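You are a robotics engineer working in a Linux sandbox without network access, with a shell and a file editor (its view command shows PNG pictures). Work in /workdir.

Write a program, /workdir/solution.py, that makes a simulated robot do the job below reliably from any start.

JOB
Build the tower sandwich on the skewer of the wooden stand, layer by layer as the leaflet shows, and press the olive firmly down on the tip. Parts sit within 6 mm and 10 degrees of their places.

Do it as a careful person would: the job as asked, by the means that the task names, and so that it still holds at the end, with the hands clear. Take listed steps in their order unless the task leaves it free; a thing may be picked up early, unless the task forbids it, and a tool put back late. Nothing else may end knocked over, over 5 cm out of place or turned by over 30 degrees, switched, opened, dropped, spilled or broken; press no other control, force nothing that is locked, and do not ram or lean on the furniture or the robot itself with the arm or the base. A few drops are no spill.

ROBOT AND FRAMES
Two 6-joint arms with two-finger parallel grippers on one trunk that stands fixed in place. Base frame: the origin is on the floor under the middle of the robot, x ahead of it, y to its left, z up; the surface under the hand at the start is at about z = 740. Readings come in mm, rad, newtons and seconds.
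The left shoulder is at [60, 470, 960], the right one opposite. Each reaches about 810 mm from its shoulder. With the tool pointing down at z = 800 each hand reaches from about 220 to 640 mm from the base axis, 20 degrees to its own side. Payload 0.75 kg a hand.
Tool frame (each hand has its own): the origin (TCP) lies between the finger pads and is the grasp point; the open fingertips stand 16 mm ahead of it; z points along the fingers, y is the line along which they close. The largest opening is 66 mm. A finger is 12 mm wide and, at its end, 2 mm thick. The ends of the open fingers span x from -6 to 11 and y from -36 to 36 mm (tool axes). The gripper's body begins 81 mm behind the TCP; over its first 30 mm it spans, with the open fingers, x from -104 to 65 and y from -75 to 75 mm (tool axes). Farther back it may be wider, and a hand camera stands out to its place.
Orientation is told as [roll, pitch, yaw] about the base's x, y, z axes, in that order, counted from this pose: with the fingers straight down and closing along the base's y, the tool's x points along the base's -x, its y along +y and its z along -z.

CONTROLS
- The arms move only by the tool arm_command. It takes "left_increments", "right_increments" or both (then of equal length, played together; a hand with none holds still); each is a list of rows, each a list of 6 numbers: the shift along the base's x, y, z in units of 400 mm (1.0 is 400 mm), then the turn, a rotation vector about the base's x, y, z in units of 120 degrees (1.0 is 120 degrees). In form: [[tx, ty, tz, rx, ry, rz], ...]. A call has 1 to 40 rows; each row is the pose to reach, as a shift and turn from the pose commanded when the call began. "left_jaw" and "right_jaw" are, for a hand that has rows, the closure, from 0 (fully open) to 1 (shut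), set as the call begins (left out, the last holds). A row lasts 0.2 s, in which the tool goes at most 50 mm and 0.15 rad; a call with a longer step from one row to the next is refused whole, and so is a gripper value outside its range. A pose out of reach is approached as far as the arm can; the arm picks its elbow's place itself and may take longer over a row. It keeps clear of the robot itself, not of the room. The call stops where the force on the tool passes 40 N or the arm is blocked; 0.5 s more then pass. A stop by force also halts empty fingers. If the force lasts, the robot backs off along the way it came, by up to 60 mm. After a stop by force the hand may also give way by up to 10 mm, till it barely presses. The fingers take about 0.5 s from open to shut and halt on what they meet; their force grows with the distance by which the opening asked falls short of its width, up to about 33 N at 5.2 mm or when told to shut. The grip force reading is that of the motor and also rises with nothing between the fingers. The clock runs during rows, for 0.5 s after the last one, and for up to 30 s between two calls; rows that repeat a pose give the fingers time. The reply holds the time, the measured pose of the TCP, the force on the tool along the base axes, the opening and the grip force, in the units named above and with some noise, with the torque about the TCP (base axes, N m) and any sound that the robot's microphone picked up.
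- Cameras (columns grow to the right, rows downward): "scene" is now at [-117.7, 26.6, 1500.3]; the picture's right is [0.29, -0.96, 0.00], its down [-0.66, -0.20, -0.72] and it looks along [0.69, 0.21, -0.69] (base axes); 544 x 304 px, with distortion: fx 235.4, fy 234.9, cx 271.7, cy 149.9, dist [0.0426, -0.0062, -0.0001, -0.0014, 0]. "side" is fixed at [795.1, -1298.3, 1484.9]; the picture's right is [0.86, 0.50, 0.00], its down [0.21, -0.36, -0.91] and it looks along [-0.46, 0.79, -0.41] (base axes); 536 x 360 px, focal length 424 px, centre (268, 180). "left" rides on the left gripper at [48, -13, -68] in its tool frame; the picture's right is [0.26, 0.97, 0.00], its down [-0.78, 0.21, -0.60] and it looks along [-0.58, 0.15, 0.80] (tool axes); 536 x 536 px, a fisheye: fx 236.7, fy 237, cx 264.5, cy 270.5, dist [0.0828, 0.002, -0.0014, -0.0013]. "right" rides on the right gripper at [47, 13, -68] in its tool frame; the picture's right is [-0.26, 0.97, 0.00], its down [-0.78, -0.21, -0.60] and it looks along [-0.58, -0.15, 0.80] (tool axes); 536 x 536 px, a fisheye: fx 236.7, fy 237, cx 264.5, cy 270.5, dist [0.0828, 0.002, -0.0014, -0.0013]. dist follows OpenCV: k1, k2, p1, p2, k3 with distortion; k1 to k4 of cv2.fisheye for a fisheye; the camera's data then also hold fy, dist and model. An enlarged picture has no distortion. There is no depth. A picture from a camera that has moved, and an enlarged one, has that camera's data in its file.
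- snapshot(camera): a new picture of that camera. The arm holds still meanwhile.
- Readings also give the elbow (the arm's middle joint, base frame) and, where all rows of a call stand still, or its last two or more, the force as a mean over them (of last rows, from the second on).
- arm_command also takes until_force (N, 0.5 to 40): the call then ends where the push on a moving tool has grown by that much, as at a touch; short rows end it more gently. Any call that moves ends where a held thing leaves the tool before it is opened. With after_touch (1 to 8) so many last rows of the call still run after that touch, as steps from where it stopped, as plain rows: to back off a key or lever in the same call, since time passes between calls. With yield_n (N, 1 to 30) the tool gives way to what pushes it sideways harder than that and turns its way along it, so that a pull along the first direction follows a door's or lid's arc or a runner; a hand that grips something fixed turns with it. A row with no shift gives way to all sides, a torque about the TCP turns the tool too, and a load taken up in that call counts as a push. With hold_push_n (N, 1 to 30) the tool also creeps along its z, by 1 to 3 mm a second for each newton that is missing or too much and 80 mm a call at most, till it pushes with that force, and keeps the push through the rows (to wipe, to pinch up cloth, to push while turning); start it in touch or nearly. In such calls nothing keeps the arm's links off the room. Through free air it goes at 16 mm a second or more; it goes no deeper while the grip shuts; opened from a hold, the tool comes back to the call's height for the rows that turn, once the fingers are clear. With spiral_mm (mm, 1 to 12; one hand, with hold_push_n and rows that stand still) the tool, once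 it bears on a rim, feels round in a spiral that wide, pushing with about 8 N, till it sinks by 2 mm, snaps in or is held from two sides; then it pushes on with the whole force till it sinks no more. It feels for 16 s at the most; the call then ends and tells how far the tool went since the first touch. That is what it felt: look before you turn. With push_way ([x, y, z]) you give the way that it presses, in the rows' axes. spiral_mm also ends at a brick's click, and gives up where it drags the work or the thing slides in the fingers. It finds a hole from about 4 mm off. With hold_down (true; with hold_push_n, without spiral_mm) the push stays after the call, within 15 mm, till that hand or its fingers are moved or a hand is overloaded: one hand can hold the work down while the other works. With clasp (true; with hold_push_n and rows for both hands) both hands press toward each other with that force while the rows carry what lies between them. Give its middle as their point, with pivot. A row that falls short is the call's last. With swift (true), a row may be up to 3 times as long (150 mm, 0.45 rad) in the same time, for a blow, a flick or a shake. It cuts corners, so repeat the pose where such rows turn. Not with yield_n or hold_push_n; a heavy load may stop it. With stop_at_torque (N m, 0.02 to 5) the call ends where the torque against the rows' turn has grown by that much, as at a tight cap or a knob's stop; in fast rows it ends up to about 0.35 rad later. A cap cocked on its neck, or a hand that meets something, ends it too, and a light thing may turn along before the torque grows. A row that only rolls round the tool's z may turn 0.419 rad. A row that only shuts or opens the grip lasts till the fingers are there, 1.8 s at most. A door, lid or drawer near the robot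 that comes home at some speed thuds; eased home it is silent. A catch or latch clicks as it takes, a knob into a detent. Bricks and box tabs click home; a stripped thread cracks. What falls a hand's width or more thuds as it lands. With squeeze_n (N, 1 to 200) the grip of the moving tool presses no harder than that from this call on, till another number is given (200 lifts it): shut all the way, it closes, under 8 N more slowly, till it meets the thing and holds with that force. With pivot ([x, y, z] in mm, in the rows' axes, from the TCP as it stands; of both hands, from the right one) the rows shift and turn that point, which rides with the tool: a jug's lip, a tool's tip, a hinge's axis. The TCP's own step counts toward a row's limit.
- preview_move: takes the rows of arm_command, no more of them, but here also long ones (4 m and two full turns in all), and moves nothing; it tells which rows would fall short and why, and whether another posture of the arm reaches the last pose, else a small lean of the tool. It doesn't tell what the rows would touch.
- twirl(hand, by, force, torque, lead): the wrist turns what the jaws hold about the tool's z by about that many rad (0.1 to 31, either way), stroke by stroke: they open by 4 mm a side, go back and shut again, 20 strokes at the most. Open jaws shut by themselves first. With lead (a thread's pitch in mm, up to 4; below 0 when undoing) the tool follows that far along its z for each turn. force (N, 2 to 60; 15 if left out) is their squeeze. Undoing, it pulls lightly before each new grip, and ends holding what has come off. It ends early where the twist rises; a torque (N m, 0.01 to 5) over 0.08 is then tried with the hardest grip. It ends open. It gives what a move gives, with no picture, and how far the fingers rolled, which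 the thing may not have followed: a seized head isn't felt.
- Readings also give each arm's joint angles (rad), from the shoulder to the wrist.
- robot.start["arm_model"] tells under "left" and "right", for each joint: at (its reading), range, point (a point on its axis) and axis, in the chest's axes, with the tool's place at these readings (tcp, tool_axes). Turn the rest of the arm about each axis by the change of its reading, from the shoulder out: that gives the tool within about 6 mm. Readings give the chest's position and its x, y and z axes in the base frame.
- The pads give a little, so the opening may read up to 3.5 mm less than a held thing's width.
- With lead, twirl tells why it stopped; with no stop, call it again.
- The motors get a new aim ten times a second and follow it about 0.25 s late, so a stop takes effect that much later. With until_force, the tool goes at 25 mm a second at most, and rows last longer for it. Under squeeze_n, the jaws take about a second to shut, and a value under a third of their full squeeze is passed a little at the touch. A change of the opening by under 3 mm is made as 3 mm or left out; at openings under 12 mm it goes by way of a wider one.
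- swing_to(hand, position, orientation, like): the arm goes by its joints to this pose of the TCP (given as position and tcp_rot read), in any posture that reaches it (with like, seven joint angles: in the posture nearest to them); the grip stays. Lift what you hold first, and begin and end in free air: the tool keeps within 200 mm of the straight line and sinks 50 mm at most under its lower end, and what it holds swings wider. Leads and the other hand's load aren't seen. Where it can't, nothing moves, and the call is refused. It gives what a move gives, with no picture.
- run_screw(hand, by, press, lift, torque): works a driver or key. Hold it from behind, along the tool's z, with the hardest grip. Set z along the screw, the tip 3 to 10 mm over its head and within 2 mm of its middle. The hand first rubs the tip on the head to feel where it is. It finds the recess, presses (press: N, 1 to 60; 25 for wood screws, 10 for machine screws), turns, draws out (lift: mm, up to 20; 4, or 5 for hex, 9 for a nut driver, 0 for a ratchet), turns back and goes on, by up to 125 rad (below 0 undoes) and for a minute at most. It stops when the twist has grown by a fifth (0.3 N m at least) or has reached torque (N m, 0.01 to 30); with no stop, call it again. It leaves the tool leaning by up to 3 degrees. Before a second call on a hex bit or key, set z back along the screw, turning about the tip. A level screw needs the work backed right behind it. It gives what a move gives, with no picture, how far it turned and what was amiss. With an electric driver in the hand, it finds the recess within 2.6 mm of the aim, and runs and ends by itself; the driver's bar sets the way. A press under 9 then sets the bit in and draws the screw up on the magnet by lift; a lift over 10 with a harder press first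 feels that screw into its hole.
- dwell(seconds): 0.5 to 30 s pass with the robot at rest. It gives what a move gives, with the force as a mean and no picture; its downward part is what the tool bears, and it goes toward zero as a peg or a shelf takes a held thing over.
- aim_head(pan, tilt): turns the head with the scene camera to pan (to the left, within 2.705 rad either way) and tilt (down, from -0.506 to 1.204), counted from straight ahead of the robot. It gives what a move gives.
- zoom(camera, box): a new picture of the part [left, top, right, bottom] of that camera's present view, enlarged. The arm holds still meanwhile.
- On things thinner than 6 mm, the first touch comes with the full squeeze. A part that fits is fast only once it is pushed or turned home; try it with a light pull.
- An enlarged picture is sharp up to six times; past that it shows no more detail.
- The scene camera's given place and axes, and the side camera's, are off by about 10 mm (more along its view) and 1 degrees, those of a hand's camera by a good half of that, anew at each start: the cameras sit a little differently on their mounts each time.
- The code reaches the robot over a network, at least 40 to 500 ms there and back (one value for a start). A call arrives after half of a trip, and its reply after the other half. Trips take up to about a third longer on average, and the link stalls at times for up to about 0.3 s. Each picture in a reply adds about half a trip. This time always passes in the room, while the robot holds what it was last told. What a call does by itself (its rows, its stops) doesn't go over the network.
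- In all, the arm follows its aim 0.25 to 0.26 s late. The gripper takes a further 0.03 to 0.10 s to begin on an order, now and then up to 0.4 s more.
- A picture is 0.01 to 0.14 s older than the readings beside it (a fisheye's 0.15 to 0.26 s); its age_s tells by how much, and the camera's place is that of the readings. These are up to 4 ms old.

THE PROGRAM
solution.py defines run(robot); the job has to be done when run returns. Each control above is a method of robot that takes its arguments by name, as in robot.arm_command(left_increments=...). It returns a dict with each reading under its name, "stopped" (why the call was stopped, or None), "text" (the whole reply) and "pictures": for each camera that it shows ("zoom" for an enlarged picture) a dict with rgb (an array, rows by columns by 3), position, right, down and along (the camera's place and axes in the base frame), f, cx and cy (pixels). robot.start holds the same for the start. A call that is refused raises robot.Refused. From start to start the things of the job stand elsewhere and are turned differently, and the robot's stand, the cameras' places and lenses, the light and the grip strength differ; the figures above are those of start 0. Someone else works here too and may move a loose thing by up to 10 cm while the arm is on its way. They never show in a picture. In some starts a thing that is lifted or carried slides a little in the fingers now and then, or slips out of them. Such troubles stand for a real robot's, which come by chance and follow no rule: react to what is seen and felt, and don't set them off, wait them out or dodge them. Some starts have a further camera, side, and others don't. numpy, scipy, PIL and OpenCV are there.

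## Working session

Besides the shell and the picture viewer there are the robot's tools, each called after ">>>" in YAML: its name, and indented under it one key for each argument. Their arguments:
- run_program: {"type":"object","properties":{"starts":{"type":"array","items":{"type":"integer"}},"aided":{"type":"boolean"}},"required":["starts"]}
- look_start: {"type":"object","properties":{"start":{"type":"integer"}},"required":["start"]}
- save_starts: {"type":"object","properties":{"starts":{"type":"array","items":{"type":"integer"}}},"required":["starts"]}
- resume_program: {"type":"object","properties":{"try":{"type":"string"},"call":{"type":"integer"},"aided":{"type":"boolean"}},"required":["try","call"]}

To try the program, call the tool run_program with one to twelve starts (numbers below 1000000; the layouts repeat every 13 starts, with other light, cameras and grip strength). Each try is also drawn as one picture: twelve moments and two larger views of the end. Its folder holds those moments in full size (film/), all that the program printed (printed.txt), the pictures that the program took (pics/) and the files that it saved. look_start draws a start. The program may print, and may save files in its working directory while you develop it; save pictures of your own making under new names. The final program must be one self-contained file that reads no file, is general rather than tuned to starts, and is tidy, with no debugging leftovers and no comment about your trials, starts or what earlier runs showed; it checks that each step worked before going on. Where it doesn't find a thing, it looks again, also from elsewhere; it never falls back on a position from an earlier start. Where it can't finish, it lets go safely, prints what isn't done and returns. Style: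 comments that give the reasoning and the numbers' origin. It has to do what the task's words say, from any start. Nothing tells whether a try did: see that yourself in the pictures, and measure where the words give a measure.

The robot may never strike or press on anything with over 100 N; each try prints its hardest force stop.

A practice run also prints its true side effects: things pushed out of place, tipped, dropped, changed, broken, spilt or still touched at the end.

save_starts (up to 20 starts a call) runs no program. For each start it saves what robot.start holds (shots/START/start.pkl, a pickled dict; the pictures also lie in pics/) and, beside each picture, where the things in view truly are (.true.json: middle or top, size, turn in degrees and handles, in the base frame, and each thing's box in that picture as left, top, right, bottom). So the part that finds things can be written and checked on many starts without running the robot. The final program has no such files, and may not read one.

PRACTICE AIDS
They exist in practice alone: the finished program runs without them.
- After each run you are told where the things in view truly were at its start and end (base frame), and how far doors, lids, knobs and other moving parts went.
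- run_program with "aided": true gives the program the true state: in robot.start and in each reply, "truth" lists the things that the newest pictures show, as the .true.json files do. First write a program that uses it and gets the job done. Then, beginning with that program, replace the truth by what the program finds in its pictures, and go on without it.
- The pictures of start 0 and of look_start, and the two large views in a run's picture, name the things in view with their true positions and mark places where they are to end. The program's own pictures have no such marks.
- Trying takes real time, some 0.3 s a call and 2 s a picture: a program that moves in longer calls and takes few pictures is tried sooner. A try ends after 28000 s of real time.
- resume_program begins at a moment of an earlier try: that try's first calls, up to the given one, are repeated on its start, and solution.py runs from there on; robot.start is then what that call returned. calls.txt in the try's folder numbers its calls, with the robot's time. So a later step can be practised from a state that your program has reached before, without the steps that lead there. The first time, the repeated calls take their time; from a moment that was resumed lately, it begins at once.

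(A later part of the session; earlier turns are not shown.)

```bash
cd /workdir && cat dev/parts/p0_head.py dev/parts/p1_geom.py dev/parts/p2_picture.py
```

```text
"""Build the tower sandwich on the skewer. Lengths are in mm, angles in rad."""

from collections import Counter, namedtuple
from functools import cache, cached_property

import cv2
import numpy as np
from scipy import ndimage
from scipy.optimize import least_squares, linear_sum_assignment
from scipy.spatial.transform import Rotation

TABLE_Z = 740.0  # given with the job
BOARD_Z = TABLE_Z + 12  # the cutting board is 12 mm thick
WORK_X, WORK_Y = (180, 880), (-540, 760)  # the part of the table that the hands can reach

# Sizes and colours of the things, measured in the cameras' pictures. A thing is a square with
# rounded corners (round where corner = width / 2) whose upper and lower edges are rounded off
# by `bevel` = (across, along its hole). Colour is hue in degrees, saturation, and brightness
# relative to the board.
Kind = namedtuple("Kind", "name width height corner bevel colour")
LARGE_TOAST = Kind("large toast", 54.3, 12, 6.5, (1.2, 1), (33.5, 0.57, 0.83))
MEDIUM_TOAST = Kind("medium toast", 44.6, 12, 5.5, (1.2, 1), (33.5, 0.57, 0.83))
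SMALL_TOAST = Kind("small toast", 33.8, 12, 4, (1.2, 1), (33.5, 0.57, 0.83))
PATTY = Kind("chicken patty", 53.5, 13, 26.75, (6, 2.5), (25, 0.64, 0.66))
CHEDDAR = Kind("cheddar", 44, 9, 3, (0.7, 0.5), (34.5, 0.76, 1.08))
TOMATO = Kind("tomato", 49.5, 9, 24.75, (1, 1), (8.5, 0.74, 0.96))
OMELETTE = Kind("omelette", 48.5, 11, 8, (2, 2), (49, 0.52, 1.06))
SAUSAGE = Kind("sausage", 41.6, 10, 20.8, (1, 1), (10, 0.37, 1.0))
CUCUMBER = Kind("cucumber", 36.6, 9, 18.3, (1, 0.7), (82, 0.25, 1.0))
FRANKFURTER = Kind("frankfurter", 24, 16, 12, (1, 1), (14.5, 0.61, 0.66))
CHERRY = Kind("cherry tomato", 25.4, 22, 12.7, (7, 11), (4, 0.8, 0.75))
OLIVE = Kind("olive", 19.3, 27, 9.65, (6.5, 13.5), (67, 0.59, 0.51))
PLATE = Kind("stand", 150, 16, 75, (3, 2), (26.5, 0.53, 0.62))  # the stand's wooden disc
PLATE_TOP = BOARD_Z + 20
TIP_Z = BOARD_Z + 245

# The leaflet's layers, from the bottom up.
RECIPE = [LARGE_TOAST, PATTY, CHEDDAR, TOMATO, LARGE_TOAST, OMELETTE, SAUSAGE, TOMATO,
          MEDIUM_TOAST, CHEDDAR, SAUSAGE, CUCUMBER, MEDIUM_TOAST, CUCUMBER, SMALL_TOAST,
          FRANKFURTER, SMALL_TOAST, CHERRY, OLIVE]


class Trouble(Exception):
    """A step that did not work."""


# ---------------------------------------------------------------- geometry

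UP = np.array([0.0, 0.0, 1.0])
TOOL_DOWN = np.diag([-1.0, 1.0, -1.0])  # the tool's axes at roll = pitch = yaw = 0


def turn(axis, angle):
    """Rotation matrix (or a stack of them) about coordinate axis 0, 1 or 2."""
    angle = np.asarray(angle, float)
    i, j = (axis + 1) % 3, (axis + 2) % 3
    matrix = np.zeros(angle.shape + (3, 3))
    matrix[..., axis, axis] = 1
    matrix[..., i, i] = matrix[..., j, j] = np.cos(angle)
    matrix[..., j, i] = np.sin(angle)
    matrix[..., i, j] = -np.sin(angle)
    return matrix


def from_rotvec(vector):
    return cv2.Rodrigues(np.array(vector, float))[0]


def to_rotvec(matrix):
    return Rotation.from_matrix(matrix).as_rotvec()


def pose(rotation=np.eye(3), position=(0, 0, 0)):
    """4 x 4 pose (or a stack of them)."""
    result = np.zeros(np.shape(rotation)[:-2] + (4, 4))
    result[..., :3, :3], result[..., :3, 3], result[..., 3, 3] = rotation, position, 1
    return result


def shifted(frame, shift):
    return pose(frame[:3, :3], frame[:3, 3] + shift)


def nudged(frame, step):
    """The pose after a shift step[:3] and a turn step[3:] about its own origin."""
    return pose(from_rotvec(step[3:6]) @ frame[:3, :3], frame[:3, 3] + step[:3])


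def gap(start, end):
    """The step for nudged() that leads from one pose to another."""
    return np.r_[end[:3, 3] - start[:3, 3], to_rotvec(end[:3, :3] @ start[:3, :3].T)]


def place(frame, points):
    """Points given in a frame (or a stack of frames), in the frame's parent."""
    return points @ np.swapaxes(frame[..., :3, :3], -1, -2) + frame[..., None, :3, 3]


def unit(vectors):
    return vectors / np.linalg.norm(vectors, axis=-1, keepdims=True)


def angle_between(a, b):
    return np.arccos(np.clip(np.sum(unit(a) * unit(b), axis=-1), -1, 1))


def leaning(yaw, lean):
    """Tool axes with the fingers leaning from straight down toward the heading yaw."""
    return turn(2, yaw) @ turn(1, -lean) @ TOOL_DOWN


class Chain:
    """One arm's kinematics, with sizes and ranges taken from robot.start["arm_model"].

    Its own six angles: heading, upper arm's rise, elbow's bend, forearm's roll,
    wrist's bend, hand's roll. The last three axes meet, so the inverse is closed.
    """

    AXES = (2, 1, 1, 0, 1, 0)
    SENSE = np.array([1, -1, 1, 1, 1, 1])
    READINGS = [0, 1, 3, 4, 5, 6]  # the third of the seven readings is a fixed joint
    LINK_TO_TOOL = np.array([[0.0, 0, 1], [0, 1, 0], [-1, 0, 0]])

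    def __init__(self, model, chest):
        points = np.array(model["point"])[[1, 3, 5]] + chest
        tcp = np.array(model["tcp"]) + chest
        self.shoulder = points[0]
        self.lengths = np.linalg.norm(np.diff(np.vstack([points, tcp]), axis=0), axis=1)
        at = np.array(model["at"])[self.READINGS]
        angles = self.inverse(pose(np.array(model["tool_axes"]).T, tcp))
        given_axes = np.array(model["axis"])[self.READINGS]
        self.sign = np.sign(np.sum(self.links(angles)[2] * given_axes, axis=1))
        self.zero = angles - self.sign * at
        ranges = np.array(model["range"])[self.READINGS]
        self.low, self.high = np.sort(self.zero + self.sign * ranges.T, axis=0)

    def from_readings(self, readings):
        return self.zero + self.sign * np.array(readings)[self.READINGS]

    def links(self, angles):
        """Tool pose, a point on each joint's axis, and the axes; angles may be a stack."""
        rotation, point, points, axes = np.eye(3), self.shoulder, [], []
        reach = (0, self.lengths[0], self.lengths[1], 0, 0, self.lengths[2])
        for joint, axis in enumerate(self.AXES):
            rotation = rotation @ turn(axis, self.SENSE[joint] * angles[..., joint])
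            axes.append(self.SENSE[joint] * rotation[..., axis])
            points.append(np.broadcast_to(point, axes[-1].shape))
            point = point + reach[joint] * rotation[..., 0]
        return pose(rotation @ self.LINK_TO_TOOL, point), np.stack(points, -2), np.stack(axes, -2)

    def forward(self, angles):
        return self.links(angles)[0]

    def inverse(self, tool):
        """Elbow-up angles with the wrist bent downward; NaN where out of reach."""
        upper, fore, hand = self.lengths
        wrist = tool[..., :3, 3] - hand * tool[..., :3, 2] - self.shoulder
        span = np.linalg.norm(wrist, axis=-1)
        cosine = (span ** 2 - upper ** 2 - fore ** 2) / (2 * upper * fore)
        bend = np.arccos(np.where(np.abs(cosine) <= 1, cosine, np.nan))
        heading = np.arctan2(wrist[..., 1], wrist[..., 0])
        rise = (np.arcsin(wrist[..., 2] / span)
                + np.arctan2(fore * np.sin(bend), upper + fore * np.cos(bend)))
        forearm = turn(2, heading) @ turn(1, bend - rise)
        rest = np.swapaxes(forearm, -1, -2) @ tool[..., :3, :3] @ self.LINK_TO_TOOL.T
        return np.stack([heading, rise, bend, np.arctan2(rest[..., 1, 0], -rest[..., 2, 0]),
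                         np.arccos(np.clip(rest[..., 0, 0], -1, 1)),
                         np.arctan2(rest[..., 0, 1], rest[..., 0, 2])], axis=-1)

    def levers(self, angles):
        """Lever (m) of the hand's weight about each joint, which makes it sag."""
        tool, points, axes = self.links(angles)
        middle = (tool[..., :3, 3] + points[..., 5, :]) / 2
        return np.sum(axes * np.cross(middle[..., None, :] - points, -UP), axis=-1) / 1000


# ---------------------------------------------------------------- pictures

def tint_of(rgb):
    """A camera's colour cast: board, table and walls are all grey or white."""
    pixels = rgb.reshape(-1, 3).astype(float)
    pixels = pixels[(pixels.min(axis=1) > 80) & (pixels.max(axis=1) < 245)]
    tint = np.median(pixels / pixels.mean(axis=1, keepdims=True), axis=0)
    return tint.astype(np.float32)


class Picture:
    """A picture without colour cast, with its lens and the camera's pose."""

    def __init__(self, data, tint):
        rgb = data["rgb"].astype(np.float32)
        # Burnt-out white has lost the cast, so it must not be corrected.
        burnt = np.clip((rgb.max(axis=2, keepdims=True) - 245) / 10, 0, 1)
        burnt *= np.clip((rgb.min(axis=2, keepdims=True) - 200) / 20, 0, 1)
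        self.rgb = rgb / tint * (1 - burnt) + burnt * rgb.mean(axis=2, keepdims=True)
        u, _, vt = np.linalg.svd(np.array([data["right"], data["down"], data["along"]]).T)
        self.given = pose(u @ vt, data["position"])  # as the robot believes it
        self.frame = self.given  # as calibrated
        self.focal = np.array([data["f"], data.get("fy", data["f"])])
        self.centre = np.array([data["cx"], data["cy"]])
        self.model = data.get("model")
        self.dist = np.array(data.get("dist", []), float)
        self.size = np.array(self.rgb.shape[1::-1])

    def lens(self, local):
        """Pixels of points in the camera's own axes."""
        if self.model == "fisheye":
            radius = np.hypot(local[:, 0], local[:, 1]) + 1e-9
            theta = np.arctan2(radius, local[:, 2])
            bent = theta * np.polyval(np.r_[self.dist[::-1], 1], theta ** 2)
            flat = local[:, :2] * (bent / radius)[:, None]
        else:
            flat = local[:, :2] / np.maximum(local[:, 2:], 1e-3)
            if self.model == "radial":
                flat = cv2.projectPoints(np.c_[flat, np.ones(len(flat))], np.zeros(3),
                                         np.zeros(3), np.eye(3), self.dist)[0][:, 0]
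        return flat * self.focal + self.centre

    def project(self, points):
        return self.lens((np.atleast_2d(points) - self.frame[:3, 3]) @ self.frame[:3, :3])

    def bearings(self, pixels):
        """Unit rays of pixels in the camera's own axes."""
        flat = (np.atleast_2d(pixels) - self.centre) / self.focal
        if self.model == "fisheye":
            theta = bent = np.linalg.norm(flat, axis=1) + 1e-9
            for _ in range(12):
                theta = bent / np.polyval(np.r_[self.dist[::-1], 1], theta ** 2)
            return np.c_[flat * (np.sin(theta) / bent)[:, None], np.cos(theta)]
        if self.model == "radial":
            flat = cv2.undistortPoints(flat[:, None], np.eye(3), self.dist)[:, 0]
        return unit(np.c_[flat, np.ones(len(flat))])

    def rays(self, pixels):
        return self.bearings(pixels) @ self.frame[:3, :3].T

    def on_level(self, pixels, height):
        """Where the pixels' rays meet a level plane."""
        rays, eye = self.rays(pixels), self.frame[:3, 3]
        return eye + rays * ((height - eye[2]) / np.minimum(rays[:, 2:], -1e-6))

    def shows(self, pixels, margin=0):
        inside = np.all((pixels >= margin) & (pixels <= self.size - 1 - margin), axis=1)
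        if self.model == "fisheye":  # its image circle ends about 285 px from the middle
            inside &= np.linalg.norm(pixels - self.centre, axis=1) < 280 - margin
        return inside

    def sample(self, pixels, image=None):
        """Interpolated values at an array of pixels whose last axis is (column, row)."""
        grid = np.asarray(pixels, np.float32)
        grid = grid if grid.ndim == 3 else grid[None]
        values = cv2.remap(self.rgb if image is None else image, grid[..., 0], grid[..., 1],
                           cv2.INTER_LINEAR, borderMode=cv2.BORDER_REPLICATE)
        return values if np.ndim(pixels) == 3 else values[0]

    @cached_property
    def smooth(self):
        return cv2.GaussianBlur(self.rgb, (0, 0), 0.8)

    @cached_property
    def vivid(self):
        """Mask of food and wood. Board, steel, shadows and the robot have next to no colour.

        Blurred reflections in the steel reach a saturation of 0.2 and the palest warm food has
        0.3. Cucumber is paler still, but nothing else on the table is green.
        """
        red, green, blue = np.moveaxis(self.smooth, 2, 0)
        top = np.maximum(red, green) + 40  # damps the grain of dark parts
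        mask = ((red - np.minimum(green, blue)) / top > 0.235)
        mask |= (green - (red + blue) / 2) / top > 0.07
        return ndimage.binary_opening(mask, np.ones((3, 3)))


def stitch(wide, tiles):
    """One sharp picture of the table, from the scene camera's place but looking straight down.

    At the table one pixel is one millimetre. The tiles' exposure is matched to the wide view.
    """
    eye = wide.given[:3, 3]
    size = (WORK_Y[1] - WORK_Y[0], WORK_X[1] - WORK_X[0])
    mosaic = Picture({"rgb": np.zeros((size[1], size[0], 3)), "position": eye,
                      "right": [0, -1, 0], "down": [-1, 0, 0], "along": [0, 0, -1],
                      "f": eye[2] - BOARD_Z, "cx": WORK_Y[1] - eye[1], "cy": WORK_X[1] - eye[0]},
                     np.ones(3, np.float32))
    columns, rows = np.meshgrid(np.arange(size[0]), np.arange(size[1]))
    rays = mosaic.rays(np.c_[columns.ravel(), rows.ravel()])
    coarse = wide.lens(rays.reshape(*rows.shape, 3)[::10, ::10].reshape(-1, 3) @ wide.given[:3, :3])
    total, weights = np.zeros_like(mosaic.rgb), np.zeros(rows.shape, np.float32)
    for tile in tiles:
        pixels = tile.lens(rays @ tile.given[:3, :3]).reshape(*rows.shape, 2)
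        weight = np.clip(np.minimum(pixels, tile.size - 1 - pixels).min(axis=2) - 1, 0, 40)
        warped = tile.sample(pixels)
        shared = weight[::10, ::10].ravel() > 0
        if shared.any():
            level = wide.sample(coarse[shared]).sum(axis=1) + 1
            gain = np.median(level / (warped[::10, ::10].reshape(-1, 3)[shared].sum(axis=1) + 1))
            total += warped * (gain * weight[..., None])
            weights += weight
    mosaic.rgb = (total / np.maximum(weights, 1e-3)[..., None]).astype(np.float32)
    return mosaic
```

```bash
cd /workdir && cat dev/parts/p3_shapes.py
```

```text
# ---------------------------------------------------------------- finding things

def is_square(kind):
    return kind.corner < kind.width / 2


@cache
def vertices(kind):
    """Points on a thing's convex surface, in its own frame; its hole runs along z."""
    steps = 5 if is_square(kind) else 12
    arc = np.concatenate([np.linspace(0, np.pi / 2, steps) + i * np.pi / 2 for i in range(4)])
    middles = np.repeat([[1, 1], [-1, 1], [-1, -1], [1, -1]], steps, axis=0)
    rings = []
    for slope in np.linspace(0, np.pi / 2, 3 if kind.bevel[1] < 4 else 8):
        inset = kind.bevel[0] * (1 - np.cos(slope))
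        level = kind.height / 2 - kind.bevel[1] * (1 - np.sin(slope))
        ring = (middles * (kind.width / 2 - kind.corner)
                + np.c_[np.cos(arc), np.sin(arc)] * (kind.corner - inset))
        rings += [np.c_[ring, np.full(len(ring), side * level)] for side in (-1, 1)]
    return np.vstack(rings)


class Blob:
    """A connected patch of colour in a picture."""

    def __init__(self, picture, window, mask):
        self.picture, self.window, self.mask = picture, window, mask
        self.corner = np.array([window[1].start, window[0].start])
        self.area = mask.sum()
        self.middle = np.array(ndimage.center_of_mass(mask))[::-1] + self.corner
        self.depth = ndimage.distance_transform_edt(np.pad(mask, 1))[1:-1, 1:-1]
        inner = picture.rgb[window][self.depth > 0.3 * self.depth.max()]
        self.hsv = cv2.cvtColor(np.median(inner, axis=0)[None, None], cv2.COLOR_RGB2HSV)[0, 0]

    def colour_cost(self, kind, white=None):
        """Squared distance from a kind's colour, in units of the cameras' spread."""
        hue, saturation, brightness = kind.colour
        cost = (((self.hsv[0] - hue + 180) % 360 - 180) / (3 + 0.1 * hue)) ** 2
        cost += ((self.hsv[1] - saturation) / 0.09) ** 2
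        return cost + ((np.log(self.hsv[2] / white / brightness) / 0.2) ** 2 if white else 0)

    @cached_property
    def hole(self):
        """Pixel of the middle of the dark hole, or None."""
        value = self.picture.smooth[self.window].max(axis=2)
        inner = self.depth > 0.35 * self.depth.max()
        usual, darkest = np.median(value[inner]), value[inner].min()
        if darkest > 0.62 * usual:
            return None
        weight = np.clip((0.8 * usual - value) / (0.65 * (usual - darkest) - 0.2 * usual), 0, 1)
        parts = ndimage.label(inner & (weight > 0))[0]
        weight *= parts == parts.ravel()[np.argmin(np.where(inner, value, np.inf))]
        return np.array(ndimage.center_of_mass(weight))[::-1] + self.corner

    @cached_property
    def rim(self):
        """Pixels of the outline, each moved to the steepest change of colour across it."""
        contours = cv2.findContours(np.pad(self.mask, 1).astype(np.uint8), cv2.RETR_EXTERNAL,
                                    cv2.CHAIN_APPROX_NONE)[0]
        line = max(contours, key=len)[:, 0] - 1.0 + self.corner
        line = ndimage.gaussian_filter1d(line, 1.5, axis=0, mode="wrap")
        along = np.roll(line, -2, axis=0) - np.roll(line, 2, axis=0)
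        pick = slice(None, None, len(line) // 150 + 1)
        line, normal = line[pick], unit(along[pick, ::-1] * [-1, 1] + 1e-9)
        reach = np.linspace(-1, 1, 21) * max(3.5, np.sqrt(self.area) / 35)
        profile = self.picture.sample(line[:, None] + normal[:, None] * reach[:, None],
                                      self.picture.smooth)
        slope = np.linalg.norm(profile[:, 2:] - profile[:, :-2], axis=2)
        weight = np.maximum(slope - 0.7 * slope.max(axis=1, keepdims=True), 0) + 1e-9
        line = line + normal * (weight @ reach[1:-1] / weight.sum(axis=1))[:, None]
        sharp = slope.max(axis=1) > 6  # the rim of a reflection is no edge
        return line[sharp & self.picture.shows(line, 5)]


def find_blobs(picture, mask=None, least=60):
    labels = ndimage.label(ndimage.binary_fill_holes(picture.vivid if mask is None else mask))[0]
    patches = [(window, labels[window] == number + 1)
               for number, window in enumerate(ndimage.find_objects(labels))]
    return [Blob(picture, window, patch) for window, patch in patches if patch.sum() >= least]


def outside_hull(points, corners):
    """Signed distance of 2-D points from the convex hull of some corners."""
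    hull = corners[cv2.convexHull(corners.astype(np.float32), returnPoints=False)[:, 0]]
    edges = np.roll(hull, -1, axis=0) - hull
    lengths = np.linalg.norm(edges, axis=1)
    real = lengths > 1e-3
    normals = edges[real, ::-1] * [1, -1] / lengths[real, None]
    return (points @ normals.T - np.sum(normals * hull[real], axis=1)).max(axis=1)


def mouth_of(kind, frame, eye):
    """Where the hole looks dark: at the foot of its chamfer, 1.2 mm in from the nearer face."""
    facing = np.sign((eye - frame[:3, 3]) @ frame[:3, 2])
    return frame[:3, 3] + frame[:3, 2] * facing * (kind.height / 2 - 1.2)


class Outline:
    """A blob's rim and hole, as rays against which a thing's pose is measured."""

    def __init__(self, blob, near):
        picture = blob.picture
        self.eye = picture.frame[:3, 3]
        self.range = np.linalg.norm(near - self.eye)
        ahead = (near - self.eye) / self.range
        across = unit(np.cross(ahead, np.eye(3)[np.argmin(np.abs(ahead))]))
        self.axes = np.array([across, np.cross(ahead, across), ahead]).T
        self.points = self.flatten(picture.rays(blob.rim))
        self.hole = None if blob.hole is None else self.flatten(picture.rays(blob.hole))[0]
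        # An edge is good to half a pixel, and no thing is shaped truer than to 0.3 mm.
        self.noise = np.hypot(0.5 * self.range / picture.focal[0], 0.3)
        # Neighbouring rim points err alike, so a whole rim counts as 30 measurements.
        self.weights = np.r_[np.full(len(self.points), 30 / len(self.points)), 3, 3]

    def flatten(self, directions):
        local = directions @ self.axes
        return local[:, :2] * (self.range / np.maximum(local[:, 2:], 1e-3))

    def misses(self, kind, frame):
        """How far each rim point lies outside the silhouette, and the hole off its place,
        in units of their noise."""
        rim = outside_hull(self.points, self.flatten(place(frame, vertices(kind)) - self.eye))
        if kind in (OLIVE, PLATE):  # they have no hole on top
            hole = np.zeros(2)
        elif self.hole is None:  # it should show within about 50 degrees of its axis
            hole = np.full(2, 20 * max(abs(frame[:3, 2] @ self.axes[:, 2]) - 0.65, 0))
        else:
            hole = (self.hole - self.flatten(mouth_of(kind, frame, self.eye)[None] - self.eye)[0])
            hole = hole / (0.5 + self.noise)
        return np.r_[rim / self.noise, hole]


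def fit_pose(kind, prior, outlines, spread, ground=None):
    """The pose whose silhouettes fit best, and the misfit (0: perfect, over 1: poor).

    `spread` is how far each of the six parts of the pose may be from `prior`;
    `ground` is the level on which the thing rests, if that is known.
    """
    spread = np.array(spread, float)
    weights = np.concatenate([outline.weights for outline in outlines])

    def misses(step):
        frame = nudged(prior, step)
        afloat = 0 if ground is None else place(frame, vertices(kind))[:, 2].min() - ground
        return np.concatenate([o.misses(kind, frame) for o in outlines] + [[afloat / 0.25]])

    step, probe = np.zeros(6), np.array([0.05] * 3 + [0.002] * 3)
    for scale in (12, 8, 5, 3, 2, 2, 1.5, 1.5, 1.5, 1.5):  # outliers count less and less
        miss = misses(step)
        slopes = np.array([misses(step + change) - miss for change in np.diag(probe)]).T / probe
        trust = np.r_[weights / (1 + (miss[:-1] / scale) ** 2) ** (1 if scale > 2 else 2), 1]
        stiffness = slopes.T @ (slopes * trust[:, None]) + np.diag(spread ** -2)
        damping = np.diag([0.02] * 3 + [20] * 3)
        step = step - np.linalg.solve(stiffness + damping,
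                                      slopes.T @ (trust * miss) + step / spread ** 2)
    return nudged(prior, step), np.average(np.log1p(misses(step)[:-1] ** 2), weights=weights)


class Piece:
    """A thing of a known kind and its pose; z of the pose runs along the hole."""

    def __init__(self, kind, frame, blob=None):
        self.kind, self.frame, self.blob = kind, frame, blob

    @property
    def middle(self):
        return self.frame[:3, 3]

    @property
    def axis(self):
        return self.frame[:3, 2]

    @property
    def tilt(self):
        return np.arccos(min(abs(self.axis[2]), 1))

    @property
    def surface(self):
        return place(self.frame, vertices(self.kind))

    def __str__(self):
        return "%s at (%.0f, %.0f, %.0f)" % (self.kind.name, *self.middle)


def attitudes(kind, board, spot):
    """The ways a thing can rest near a spot: (handicap, ground, tilt, heading of the tilt)."""
    outside = sideways([board], spot)[0]
    grounds = [BOARD_Z] * int(outside < 8) + [TABLE_Z] * int(outside > -8)
    ways = [(0, ground, 0, [0]) for ground in grounds]
    if kind.height > 0.6 * kind.width:  # stout things also rest on their sides
        ways += [(0.15, ground, np.pi / 2, np.arange(8) * np.pi / 8) for ground in grounds]
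    if -8 < outside < 0.7 * kind.width + 8:  # leaning on the board's edge
        slope = sideways([board], spot + np.eye(3)[:2])[:, 0] - outside
        ways += [(0.1, TABLE_Z, tilt, [np.arctan2(slope[1], slope[0])]) for tilt in (0.4, 0.8)]
    else:  # leaning on something else
        ways.append((0.4, grounds[0], 0.2, np.arange(4) * np.pi / 2))
    return ways


def explain(kind, outlines, board):
    """The likeliest resting pose of a thing of this kind with these outlines, and its misfit."""
    eye, ahead = outlines[0].eye, outlines[0].axes[:, 2]

    def on_level(height):
        return eye + ahead * (height - eye[2]) / ahead[2]

    found = []
    for handicap, ground, tilt, headings in attitudes(kind, board, on_level(BOARD_Z + 2)):
        starts = []
        for heading in headings:
            for spin in np.arange(6) * np.pi / 12 if is_square(kind) else [0]:
                rotation = turn(2, heading) @ turn(1, tilt) @ turn(2, spin)
                starts.append(pose(rotation, on_level(ground - (vertices(kind) @ rotation[2]).min())))
        start = min(starts, key=lambda frame: np.abs(outlines[0].misses(kind, frame)).mean())
        sway = 0.3 if tilt else 0.001
        frame, misfit = fit_pose(kind, start, outlines, [30, 30, 10, sway, sway, 1], ground)
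        # Nothing can reach into the board or hang beside it.
        surface = place(frame, vertices(kind))
        if ground == BOARD_Z:
            amiss = sideways([board], frame[:3, 3])[0]
        else:
            amiss = np.minimum(-sideways([board], surface)[:, 0], BOARD_Z - surface[:, 2]).max()
        found.append((misfit + handicap + 0.15 * max(amiss - 2, 0), frame))
    misfit, frame = min(found, key=lambda entry: entry[0])
    return frame, misfit


def identify(blobs, wanted, white, board):
    """Share the wanted kinds out among the blobs by colour, size and shape."""
    worst = 45
    costs, pieces = np.full((len(blobs), len(wanted)), worst, float), {}
    for row, blob in enumerate(blobs):
        if len(blob.rim) < 15:
            continue
        outline = Outline(blob, blob.picture.on_level(blob.middle, BOARD_Z + 2)[0])
        size = np.ptp(outline.points, axis=0).max()
        for kind in dict.fromkeys(wanted):
            cost = blob.colour_cost(kind, white)
            if cost < 25 and 0.7 < size / max(kind.width, kind.height) < 1.7:
                frame, misfit = explain(kind, [outline], board)
                pieces[row, kind] = Piece(kind, frame, blob)
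                costs[row, [other == kind for other in wanted]] = min(cost + 12 * misfit, worst)
    return [pieces[row, wanted[column]] for row, column in zip(*linear_sum_assignment(costs))
            if costs[row, column] < worst]


def outline_of(picture, piece, leeway):
    """A piece's outline in a close picture, within `leeway` mm of where it is expected."""
    corners = picture.project(piece.surface)
    scale = picture.focal[0] / np.linalg.norm(piece.middle - picture.frame[:3, 3])
    expected = np.zeros(picture.rgb.shape[:2], np.uint8)
    cv2.fillConvexPoly(expected, cv2.convexHull(corners.astype(np.int32)), 1)
    near = cv2.distanceTransform(1 - expected, cv2.DIST_L2, 3) < leeway * scale
    hue = cv2.cvtColor(picture.smooth, cv2.COLOR_RGB2HSV)[..., 0]
    alike = np.abs((hue - piece.kind.colour[0] + 180) % 360 - 180) < 14 + 0.5 * piece.kind.colour[0]
    blobs = [blob for blob in find_blobs(picture, picture.vivid & alike & near, expected.sum() / 4)
             if len(blob.rim) > 20]
    if not blobs:
        raise Trouble(f"the {piece.kind.name} isn't where it should be")
    blob = max(blobs, key=lambda blob: expected[blob.window][blob.mask].sum())
    ray = picture.rays(blob.middle)[0]
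    return Outline(blob, picture.frame[:3, 3] + ray * picture.focal[0] / scale)
```

```bash
cd /workdir && cat dev/parts/p4_arm.py
```

```text
# ---------------------------------------------------------------- moving

WIDEST = 66  # the fingers' largest opening

# An obstacle: an upright prism from the floor to `top`, with rounded corners.
Box = namedtuple("Box", "x y yaw half_x half_y corner top")


def post(x, y, radius, top):
    return Box(x, y, 0, radius, radius, radius, top)


def box_around(piece):
    kind, top = piece.kind, piece.surface[:, 2].max()
    if piece.tilt > 0.15:
        reach = np.linalg.norm((piece.surface - piece.middle)[:, :2], axis=1).max()
        return post(*piece.middle[:2], reach, top)
    yaw = np.arctan2(piece.frame[1, 0], piece.frame[0, 0])
    return Box(*piece.middle[:2], yaw, kind.width / 2, kind.width / 2, kind.corner, top)


def sideways(boxes, points):
    """Level distance of each point from each box (last axis); negative inside."""
    x, y, yaw, half_x, half_y, corner, _ = np.array(boxes).T
    dx, dy = points[..., 0, None] - x, points[..., 1, None] - y
    a = np.abs(dx * np.cos(yaw) + dy * np.sin(yaw)) - half_x + corner
    b = np.abs(dy * np.cos(yaw) - dx * np.sin(yaw)) - half_y + corner
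    return np.hypot(np.maximum(a, 0), np.maximum(b, 0)) + np.minimum(np.maximum(a, b), 0) - corner


def clearance(boxes, centres, radii, table=True):
    """Least gap between a set of balls (or each of a stack of sets) and the boxes or table."""
    side, above = sideways(boxes, centres), centres[..., 2, None] - np.array(boxes)[:, 6]
    apart = np.where((side > 0) & (above > 0), np.hypot(side, above), np.maximum(side, above))
    floor = centres[..., 2] - TABLE_Z if table else np.inf
    return (np.minimum(apart.min(axis=-1), floor) - radii).min(axis=-1)


# The hand as the other hand's camera shows it, in the tool frame. A finger is a wedge; each
# section gives z, its span along x, and its span outward from the fingertip's inner face.
FINGER = [(14.7, -2.5, 8, 0, 2), (8, -5.5, 9.5, 0.7, 5.5), (0, -9, 11, 1.5, 9),
          (-12, -14, 13.5, 2.5, 15), (-30, -23, 18, 4, 24), (-50, -31, 28, 6, 29),
          (-68, -24, 20, 6, 29)]
# Balls (x, y, z, radius) of the left hand: rail, hand camera, wrist, and the block on its back.
PALM = ([(-3, y, -88, 24) for y in range(-57, 58, 19)] + [(53, -13, -82, 13), (30, -8, -85, 10)]
        + [(-15, 0, -118, 30), (-15, 0, -155, 32), (0, 0, -195, 35)]
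        + [(-55, 0, -122, 16)] + [(-90, y, -114, 23) for y in (-12, 0, 12)])


@cache
def hand_balls(sign, opening):
    """Balls (x, y, z, radius in the tool frame) that fill the hand; sign is +1 for the left."""
    balls = [(x, sign * y, z, radius) for x, y, z, radius in PALM]
    for z, back, front, inner, outer in FINGER:
        radius = (outer - inner) / 2
        balls += [(x, side * (opening / 2 + inner + radius), z, radius)
                  for x in (back + radius, front - radius) for side in (-1, 1)]
    return np.array(balls, float)


class Link:
    """The robot, and its latest readings."""

    def __init__(self, robot):
        self.robot, self.readings = robot, robot.start
        self.tints = {name: tint_of(data["rgb"]) for name, data in robot.start["pictures"].items()}

    def command(self, name, **arguments):
        try:
            self.readings = getattr(self.robot, name)(**arguments)
        except self.robot.Refused as refusal:
            raise Trouble(f"the robot refused {name}: {refusal}") from refusal
        return self.readings["stopped"]

    def picture(self, camera, box=None):
        if box is None:
            data = self.robot.snapshot(camera=camera)["pictures"][camera]
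        else:
            data = self.robot.zoom(camera=camera, box=[int(v) for v in box])["pictures"]["zoom"]
        return Picture(data, self.tints[camera])


class Arm:
    """One arm. Poses handed in and out are true ones, as far as the calibration knows."""

    # The unknown errors and their likely sizes: six joints' zeros, sag of the four loaded
    # joints (rad per m of lever), height of the arm's foot, the camera's place and aim.
    SPREAD = np.array([0.02, 0.02, 0.02, 0.05, 0.05, 0.05, 0.015, 0.015, 0.05, 0.05, 1.5,
                       5, 5, 5, 0.012, 0.012, 0.012])
    STRIDE = np.array([30, 0.1])  # per row; the robot allows 50 mm and 0.15 rad
    # By so much, at the least, friction lets each joint stay behind its aim.
    FRICTION = np.array([0.002, 0.016, 0.005, 0.002, 0.003, 0.002])

    def __init__(self, link, side):
        self.link, self.side, self.sign = link, side, 1 if side == "left" else -1
        start = link.robot.start
        self.chain = Chain(start["arm_model"][side], np.array(start["chest position"]))
        self.errors = np.zeros(len(self.SPREAD))
        self.lead = np.zeros(6)  # how far each joint's aim is ahead of it
        self.lens = Picture(start["pictures"][side], link.tints[side])
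        self.mount = np.linalg.inv(self.read) @ self.lens.given
        self.load = np.zeros((0, 4))  # balls that stand for what the hand holds

    def reading(self, name):
        return self.link.readings[f"{self.side}_{name}"]

    @property
    def read(self):
        rotation = Rotation.from_euler("xyz", self.reading("tcp_rot")).as_matrix()
        return pose(rotation @ TOOL_DOWN, self.reading("position"))

    @property
    def angles(self):
        """The joints' own readings are coarser than the tool's, so they only tell the posture."""
        coarse, fine = self.chain.from_readings(self.reading("joint angles")), self.chain.inverse(self.read)
        return fine if np.abs(fine - coarse).max() < 0.05 else coarse

    @property
    def tool(self):
        return self.correction(self.angles, self.errors) @ self.read

    def joint_errors(self, angles, errors):
        return errors[:6] + np.r_[0, errors[6:10], 0] * self.chain.levers(angles)

    def correction(self, angles, errors):
        """Takes a pose that is read at these angles to the true one."""
        true = self.chain.forward(angles + self.joint_errors(angles, errors))
        true[..., 2, 3] += errors[10]
        return true @ np.linalg.inv(self.chain.forward(angles))

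    @staticmethod
    def mount_error(errors):
        return pose(from_rotvec(errors[14:17]), errors[11:14])

    @property
    def camera(self):
        """The hand camera's true pose in the tool frame."""
        return self.mount @ self.mount_error(self.errors)

    def angles_for(self, tool):
        """The angles to be read when the tool is truly at this pose (or stack of poses)."""
        true = self.chain.inverse(pose(np.eye(3), -self.errors[10] * UP) @ tool)
        return true - self.joint_errors(true - self.errors[:6], self.errors)

    def slack(self, angles):
        """How far the posture is from the joints' stops, a straight elbow and a straight wrist."""
        low = np.maximum(self.chain.low + 0.03, [-1.9, 0, 0.15, -2.8, 0.2, -2.9])
        high = np.minimum(self.chain.high - 0.05, [1.9, 2.3, 2.8, 2.8, 2.1, 2.9])
        return np.nan_to_num(np.minimum(angles - low, high - angles), nan=-1).min(axis=-1)

    def clearance(self, boxes, angles, opening=None, table=True):
        """Least gap of hand, load and forearm from the boxes at these angles (or stack)."""
        opening = round(self.reading("width") if opening is None else opening)
        balls = np.vstack([hand_balls(self.sign, opening), self.load])
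        tool, joints, _ = self.chain.links(angles + self.joint_errors(angles, self.errors))
        share = np.linspace(0, 1, 9)[:, None]
        forearm = joints[..., 2, None, :] * (1 - share) + joints[..., 4, None, :] * share
        centres = np.concatenate([place(tool, balls[:, :3]), forearm], axis=-2) + self.errors[10] * UP
        return clearance(boxes, centres, np.r_[balls[:, 3], [45] * len(share)], table)

    def follow(self, path, rest=3, opening=None, **options):
        """Move through these angles, a row each, then rest so that the soft joints settle.

        The rows are reckoned from where the tool has got to, which cancels its sag. A joint that
        turns back has its aim carried across the friction at once. Returns why it stopped, if so.
        """
        path = np.array([self.angles, *path])
        start, aims = self.chain.forward(path[0] + self.lead), []
        for before, after in zip(path, path[1:]):
            self.lead = np.clip(self.lead + 10 * (after - before), -self.FRICTION, self.FRICTION)
            aims.append(self.chain.forward(after + self.lead))
        aims += [aims[-1] if aims else start] * rest
        if opening is not None:
            options[f"{self.side}_jaw"] = float(np.clip(1 - opening / WIDEST, 0, 1))
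        while aims:
            steps = [gap(start, aim) for aim in aims[:40]]
            # A row's turn is told from the call's start, and must stay below half a circle.
            count = next((i for i, s in enumerate(steps) if np.linalg.norm(s[3:]) > 2.9), 40)
            rows = np.array(steps[:count]) / ([400] * 3 + [np.radians(120)] * 3)
            stopped = self.link.command("arm_command", **options,
                                        **{f"{self.side}_increments": rows.tolist()})
            if stopped:
                return stopped
            start, aims = aims[len(rows) - 1], aims[len(rows):]
        return None

    def line(self, start, end, stride):
        """Angles along a straight line between two poses."""
        step = gap(start, end)
        size = max(np.linalg.norm(step[:3]) / stride, np.linalg.norm(step[3:]) / self.STRIDE[1])
        shares = np.linspace(0, 1, int(size) + 2)[1:]
        return self.angles_for(np.array([nudged(start, step * share) for share in shares]))

    def glide(self, target, stride=15, **options):
        """Go straight to a near pose."""
        path = self.line(self.tool, target, stride)
        if self.slack(path).min() < min(self.slack(self.angles), 0) - 0.1:
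            raise Trouble(f"the {self.side} arm can't reach that far")
        stopped = self.follow(path, **options)
        if stopped:
            raise Trouble(f"the {self.side} arm was stopped: {stopped}")

    def sweep(self, start, end, fineness=1):
        """Angles along an even move of all joints, a row's stride apart."""
        shares = np.linspace(0, 1, 9)[:, None]
        tools = self.chain.forward(start + (end - start) * shares)
        shift = np.linalg.norm(np.diff(tools[:, :3, 3], axis=0), axis=1).max()
        twist = np.linalg.norm(np.diff(tools[:, :3, :3], axis=0), axis=(1, 2)).max() / np.sqrt(2)
        rows = max(8 * shift / self.STRIDE[0], 8 * twist / self.STRIDE[1],
                   np.abs(end - start).max() / 0.15)
        return start + (end - start) * np.linspace(0, 1, int(rows * fineness) + 2)[1:, None]

    def route(self, goal, boxes, margin):
        """Corner postures of a short way to the goal that keeps a margin from the boxes."""
        start = self.angles
        ends = self.clearance(boxes, np.array([start, goal]))

        def free(a, b):
            angles = self.sweep(a, b, 2)
            tips = self.chain.forward(angles)[:, :3, 3]
            # The ends may be closer to things than the margin, which builds up from there.
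            needed = np.min([np.linalg.norm(tips - self.chain.forward(end)[:3, 3], axis=1) * 0.25
                             + room - 1 for end, room in zip((start, goal), ends)], axis=0)
            return np.all(self.clearance(boxes, angles) >= np.minimum(needed, margin))

        def detours(angles):
            tool = self.chain.forward(angles)
            inward = np.r_[unit((self.chain.shoulder - tool[:3, 3])[:2]), 0]
            found = self.chain.inverse(np.array([
                shifted(tool, up * UP + back * inward) for up in (0, 40, 90, 160, 240, 340)
                for back in (0, 60, 140, 240)]))
            return [angles] + list(found[1:][self.slack(found[1:]) > 0])

        firsts = [via for via in detours(start) if via is start or free(start, via)]
        lasts = [via for via in detours(goal) if via is goal or free(via, goal)]
        weights = np.array([3, 3, 2, 0.5, 1, 0.3])  # roughly, how far each joint moves the hand
        ways = sorted(([start, a, b, goal] for a in firsts for b in lasts), key=lambda way:
                      np.linalg.norm(np.diff(way, axis=0) * weights, axis=1).sum())
        for way in ways:
            if free(way[1], way[2]):
                return way
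        raise Trouble(f"the {self.side} arm finds no free way")

    def travel(self, target, boxes, margin=20, **options):
        """Go to a far pose, round the boxes."""
        goal = self.angles_for(target)
        if self.slack(goal) < -0.02:
            raise Trouble(f"the {self.side} arm can't reach that pose")
        way = self.route(goal, boxes, margin)
        path = []
        for a, b in zip(way, way[1:]):
            if a is not b:  # a repeated pose keeps the trailing arm from cutting the corner
                path += path[-1:] + list(self.sweep(a, b))
        stopped = self.follow(path, **options)
        if stopped:
            raise Trouble(f"the {self.side} arm stopped on its way: {stopped}")

    def look(self, point=None, radius=0):
        """A picture from the hand; enlarged round a ball if one is given."""
        box = None
        if point is not None:
            self.lens.frame = self.tool @ self.camera
            middle = self.lens.project(point)[0]
            half = 250 * np.arctan2(radius, np.linalg.norm(point - self.lens.frame[:3, 3]))
            half = np.clip(half, 45, 200)  # a box of 90 px is the sharp limit of six times
            middle = np.clip(middle, half, self.lens.size - half)
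            box = np.r_[middle - half, middle + half]
        picture = self.link.picture(self.side, box)
        picture.angles = self.angles
        self.relocate(picture)
        return picture

    def relocate(self, picture):
        picture.frame = (self.correction(picture.angles, self.errors) @ picture.given
                         @ self.mount_error(self.errors))
```

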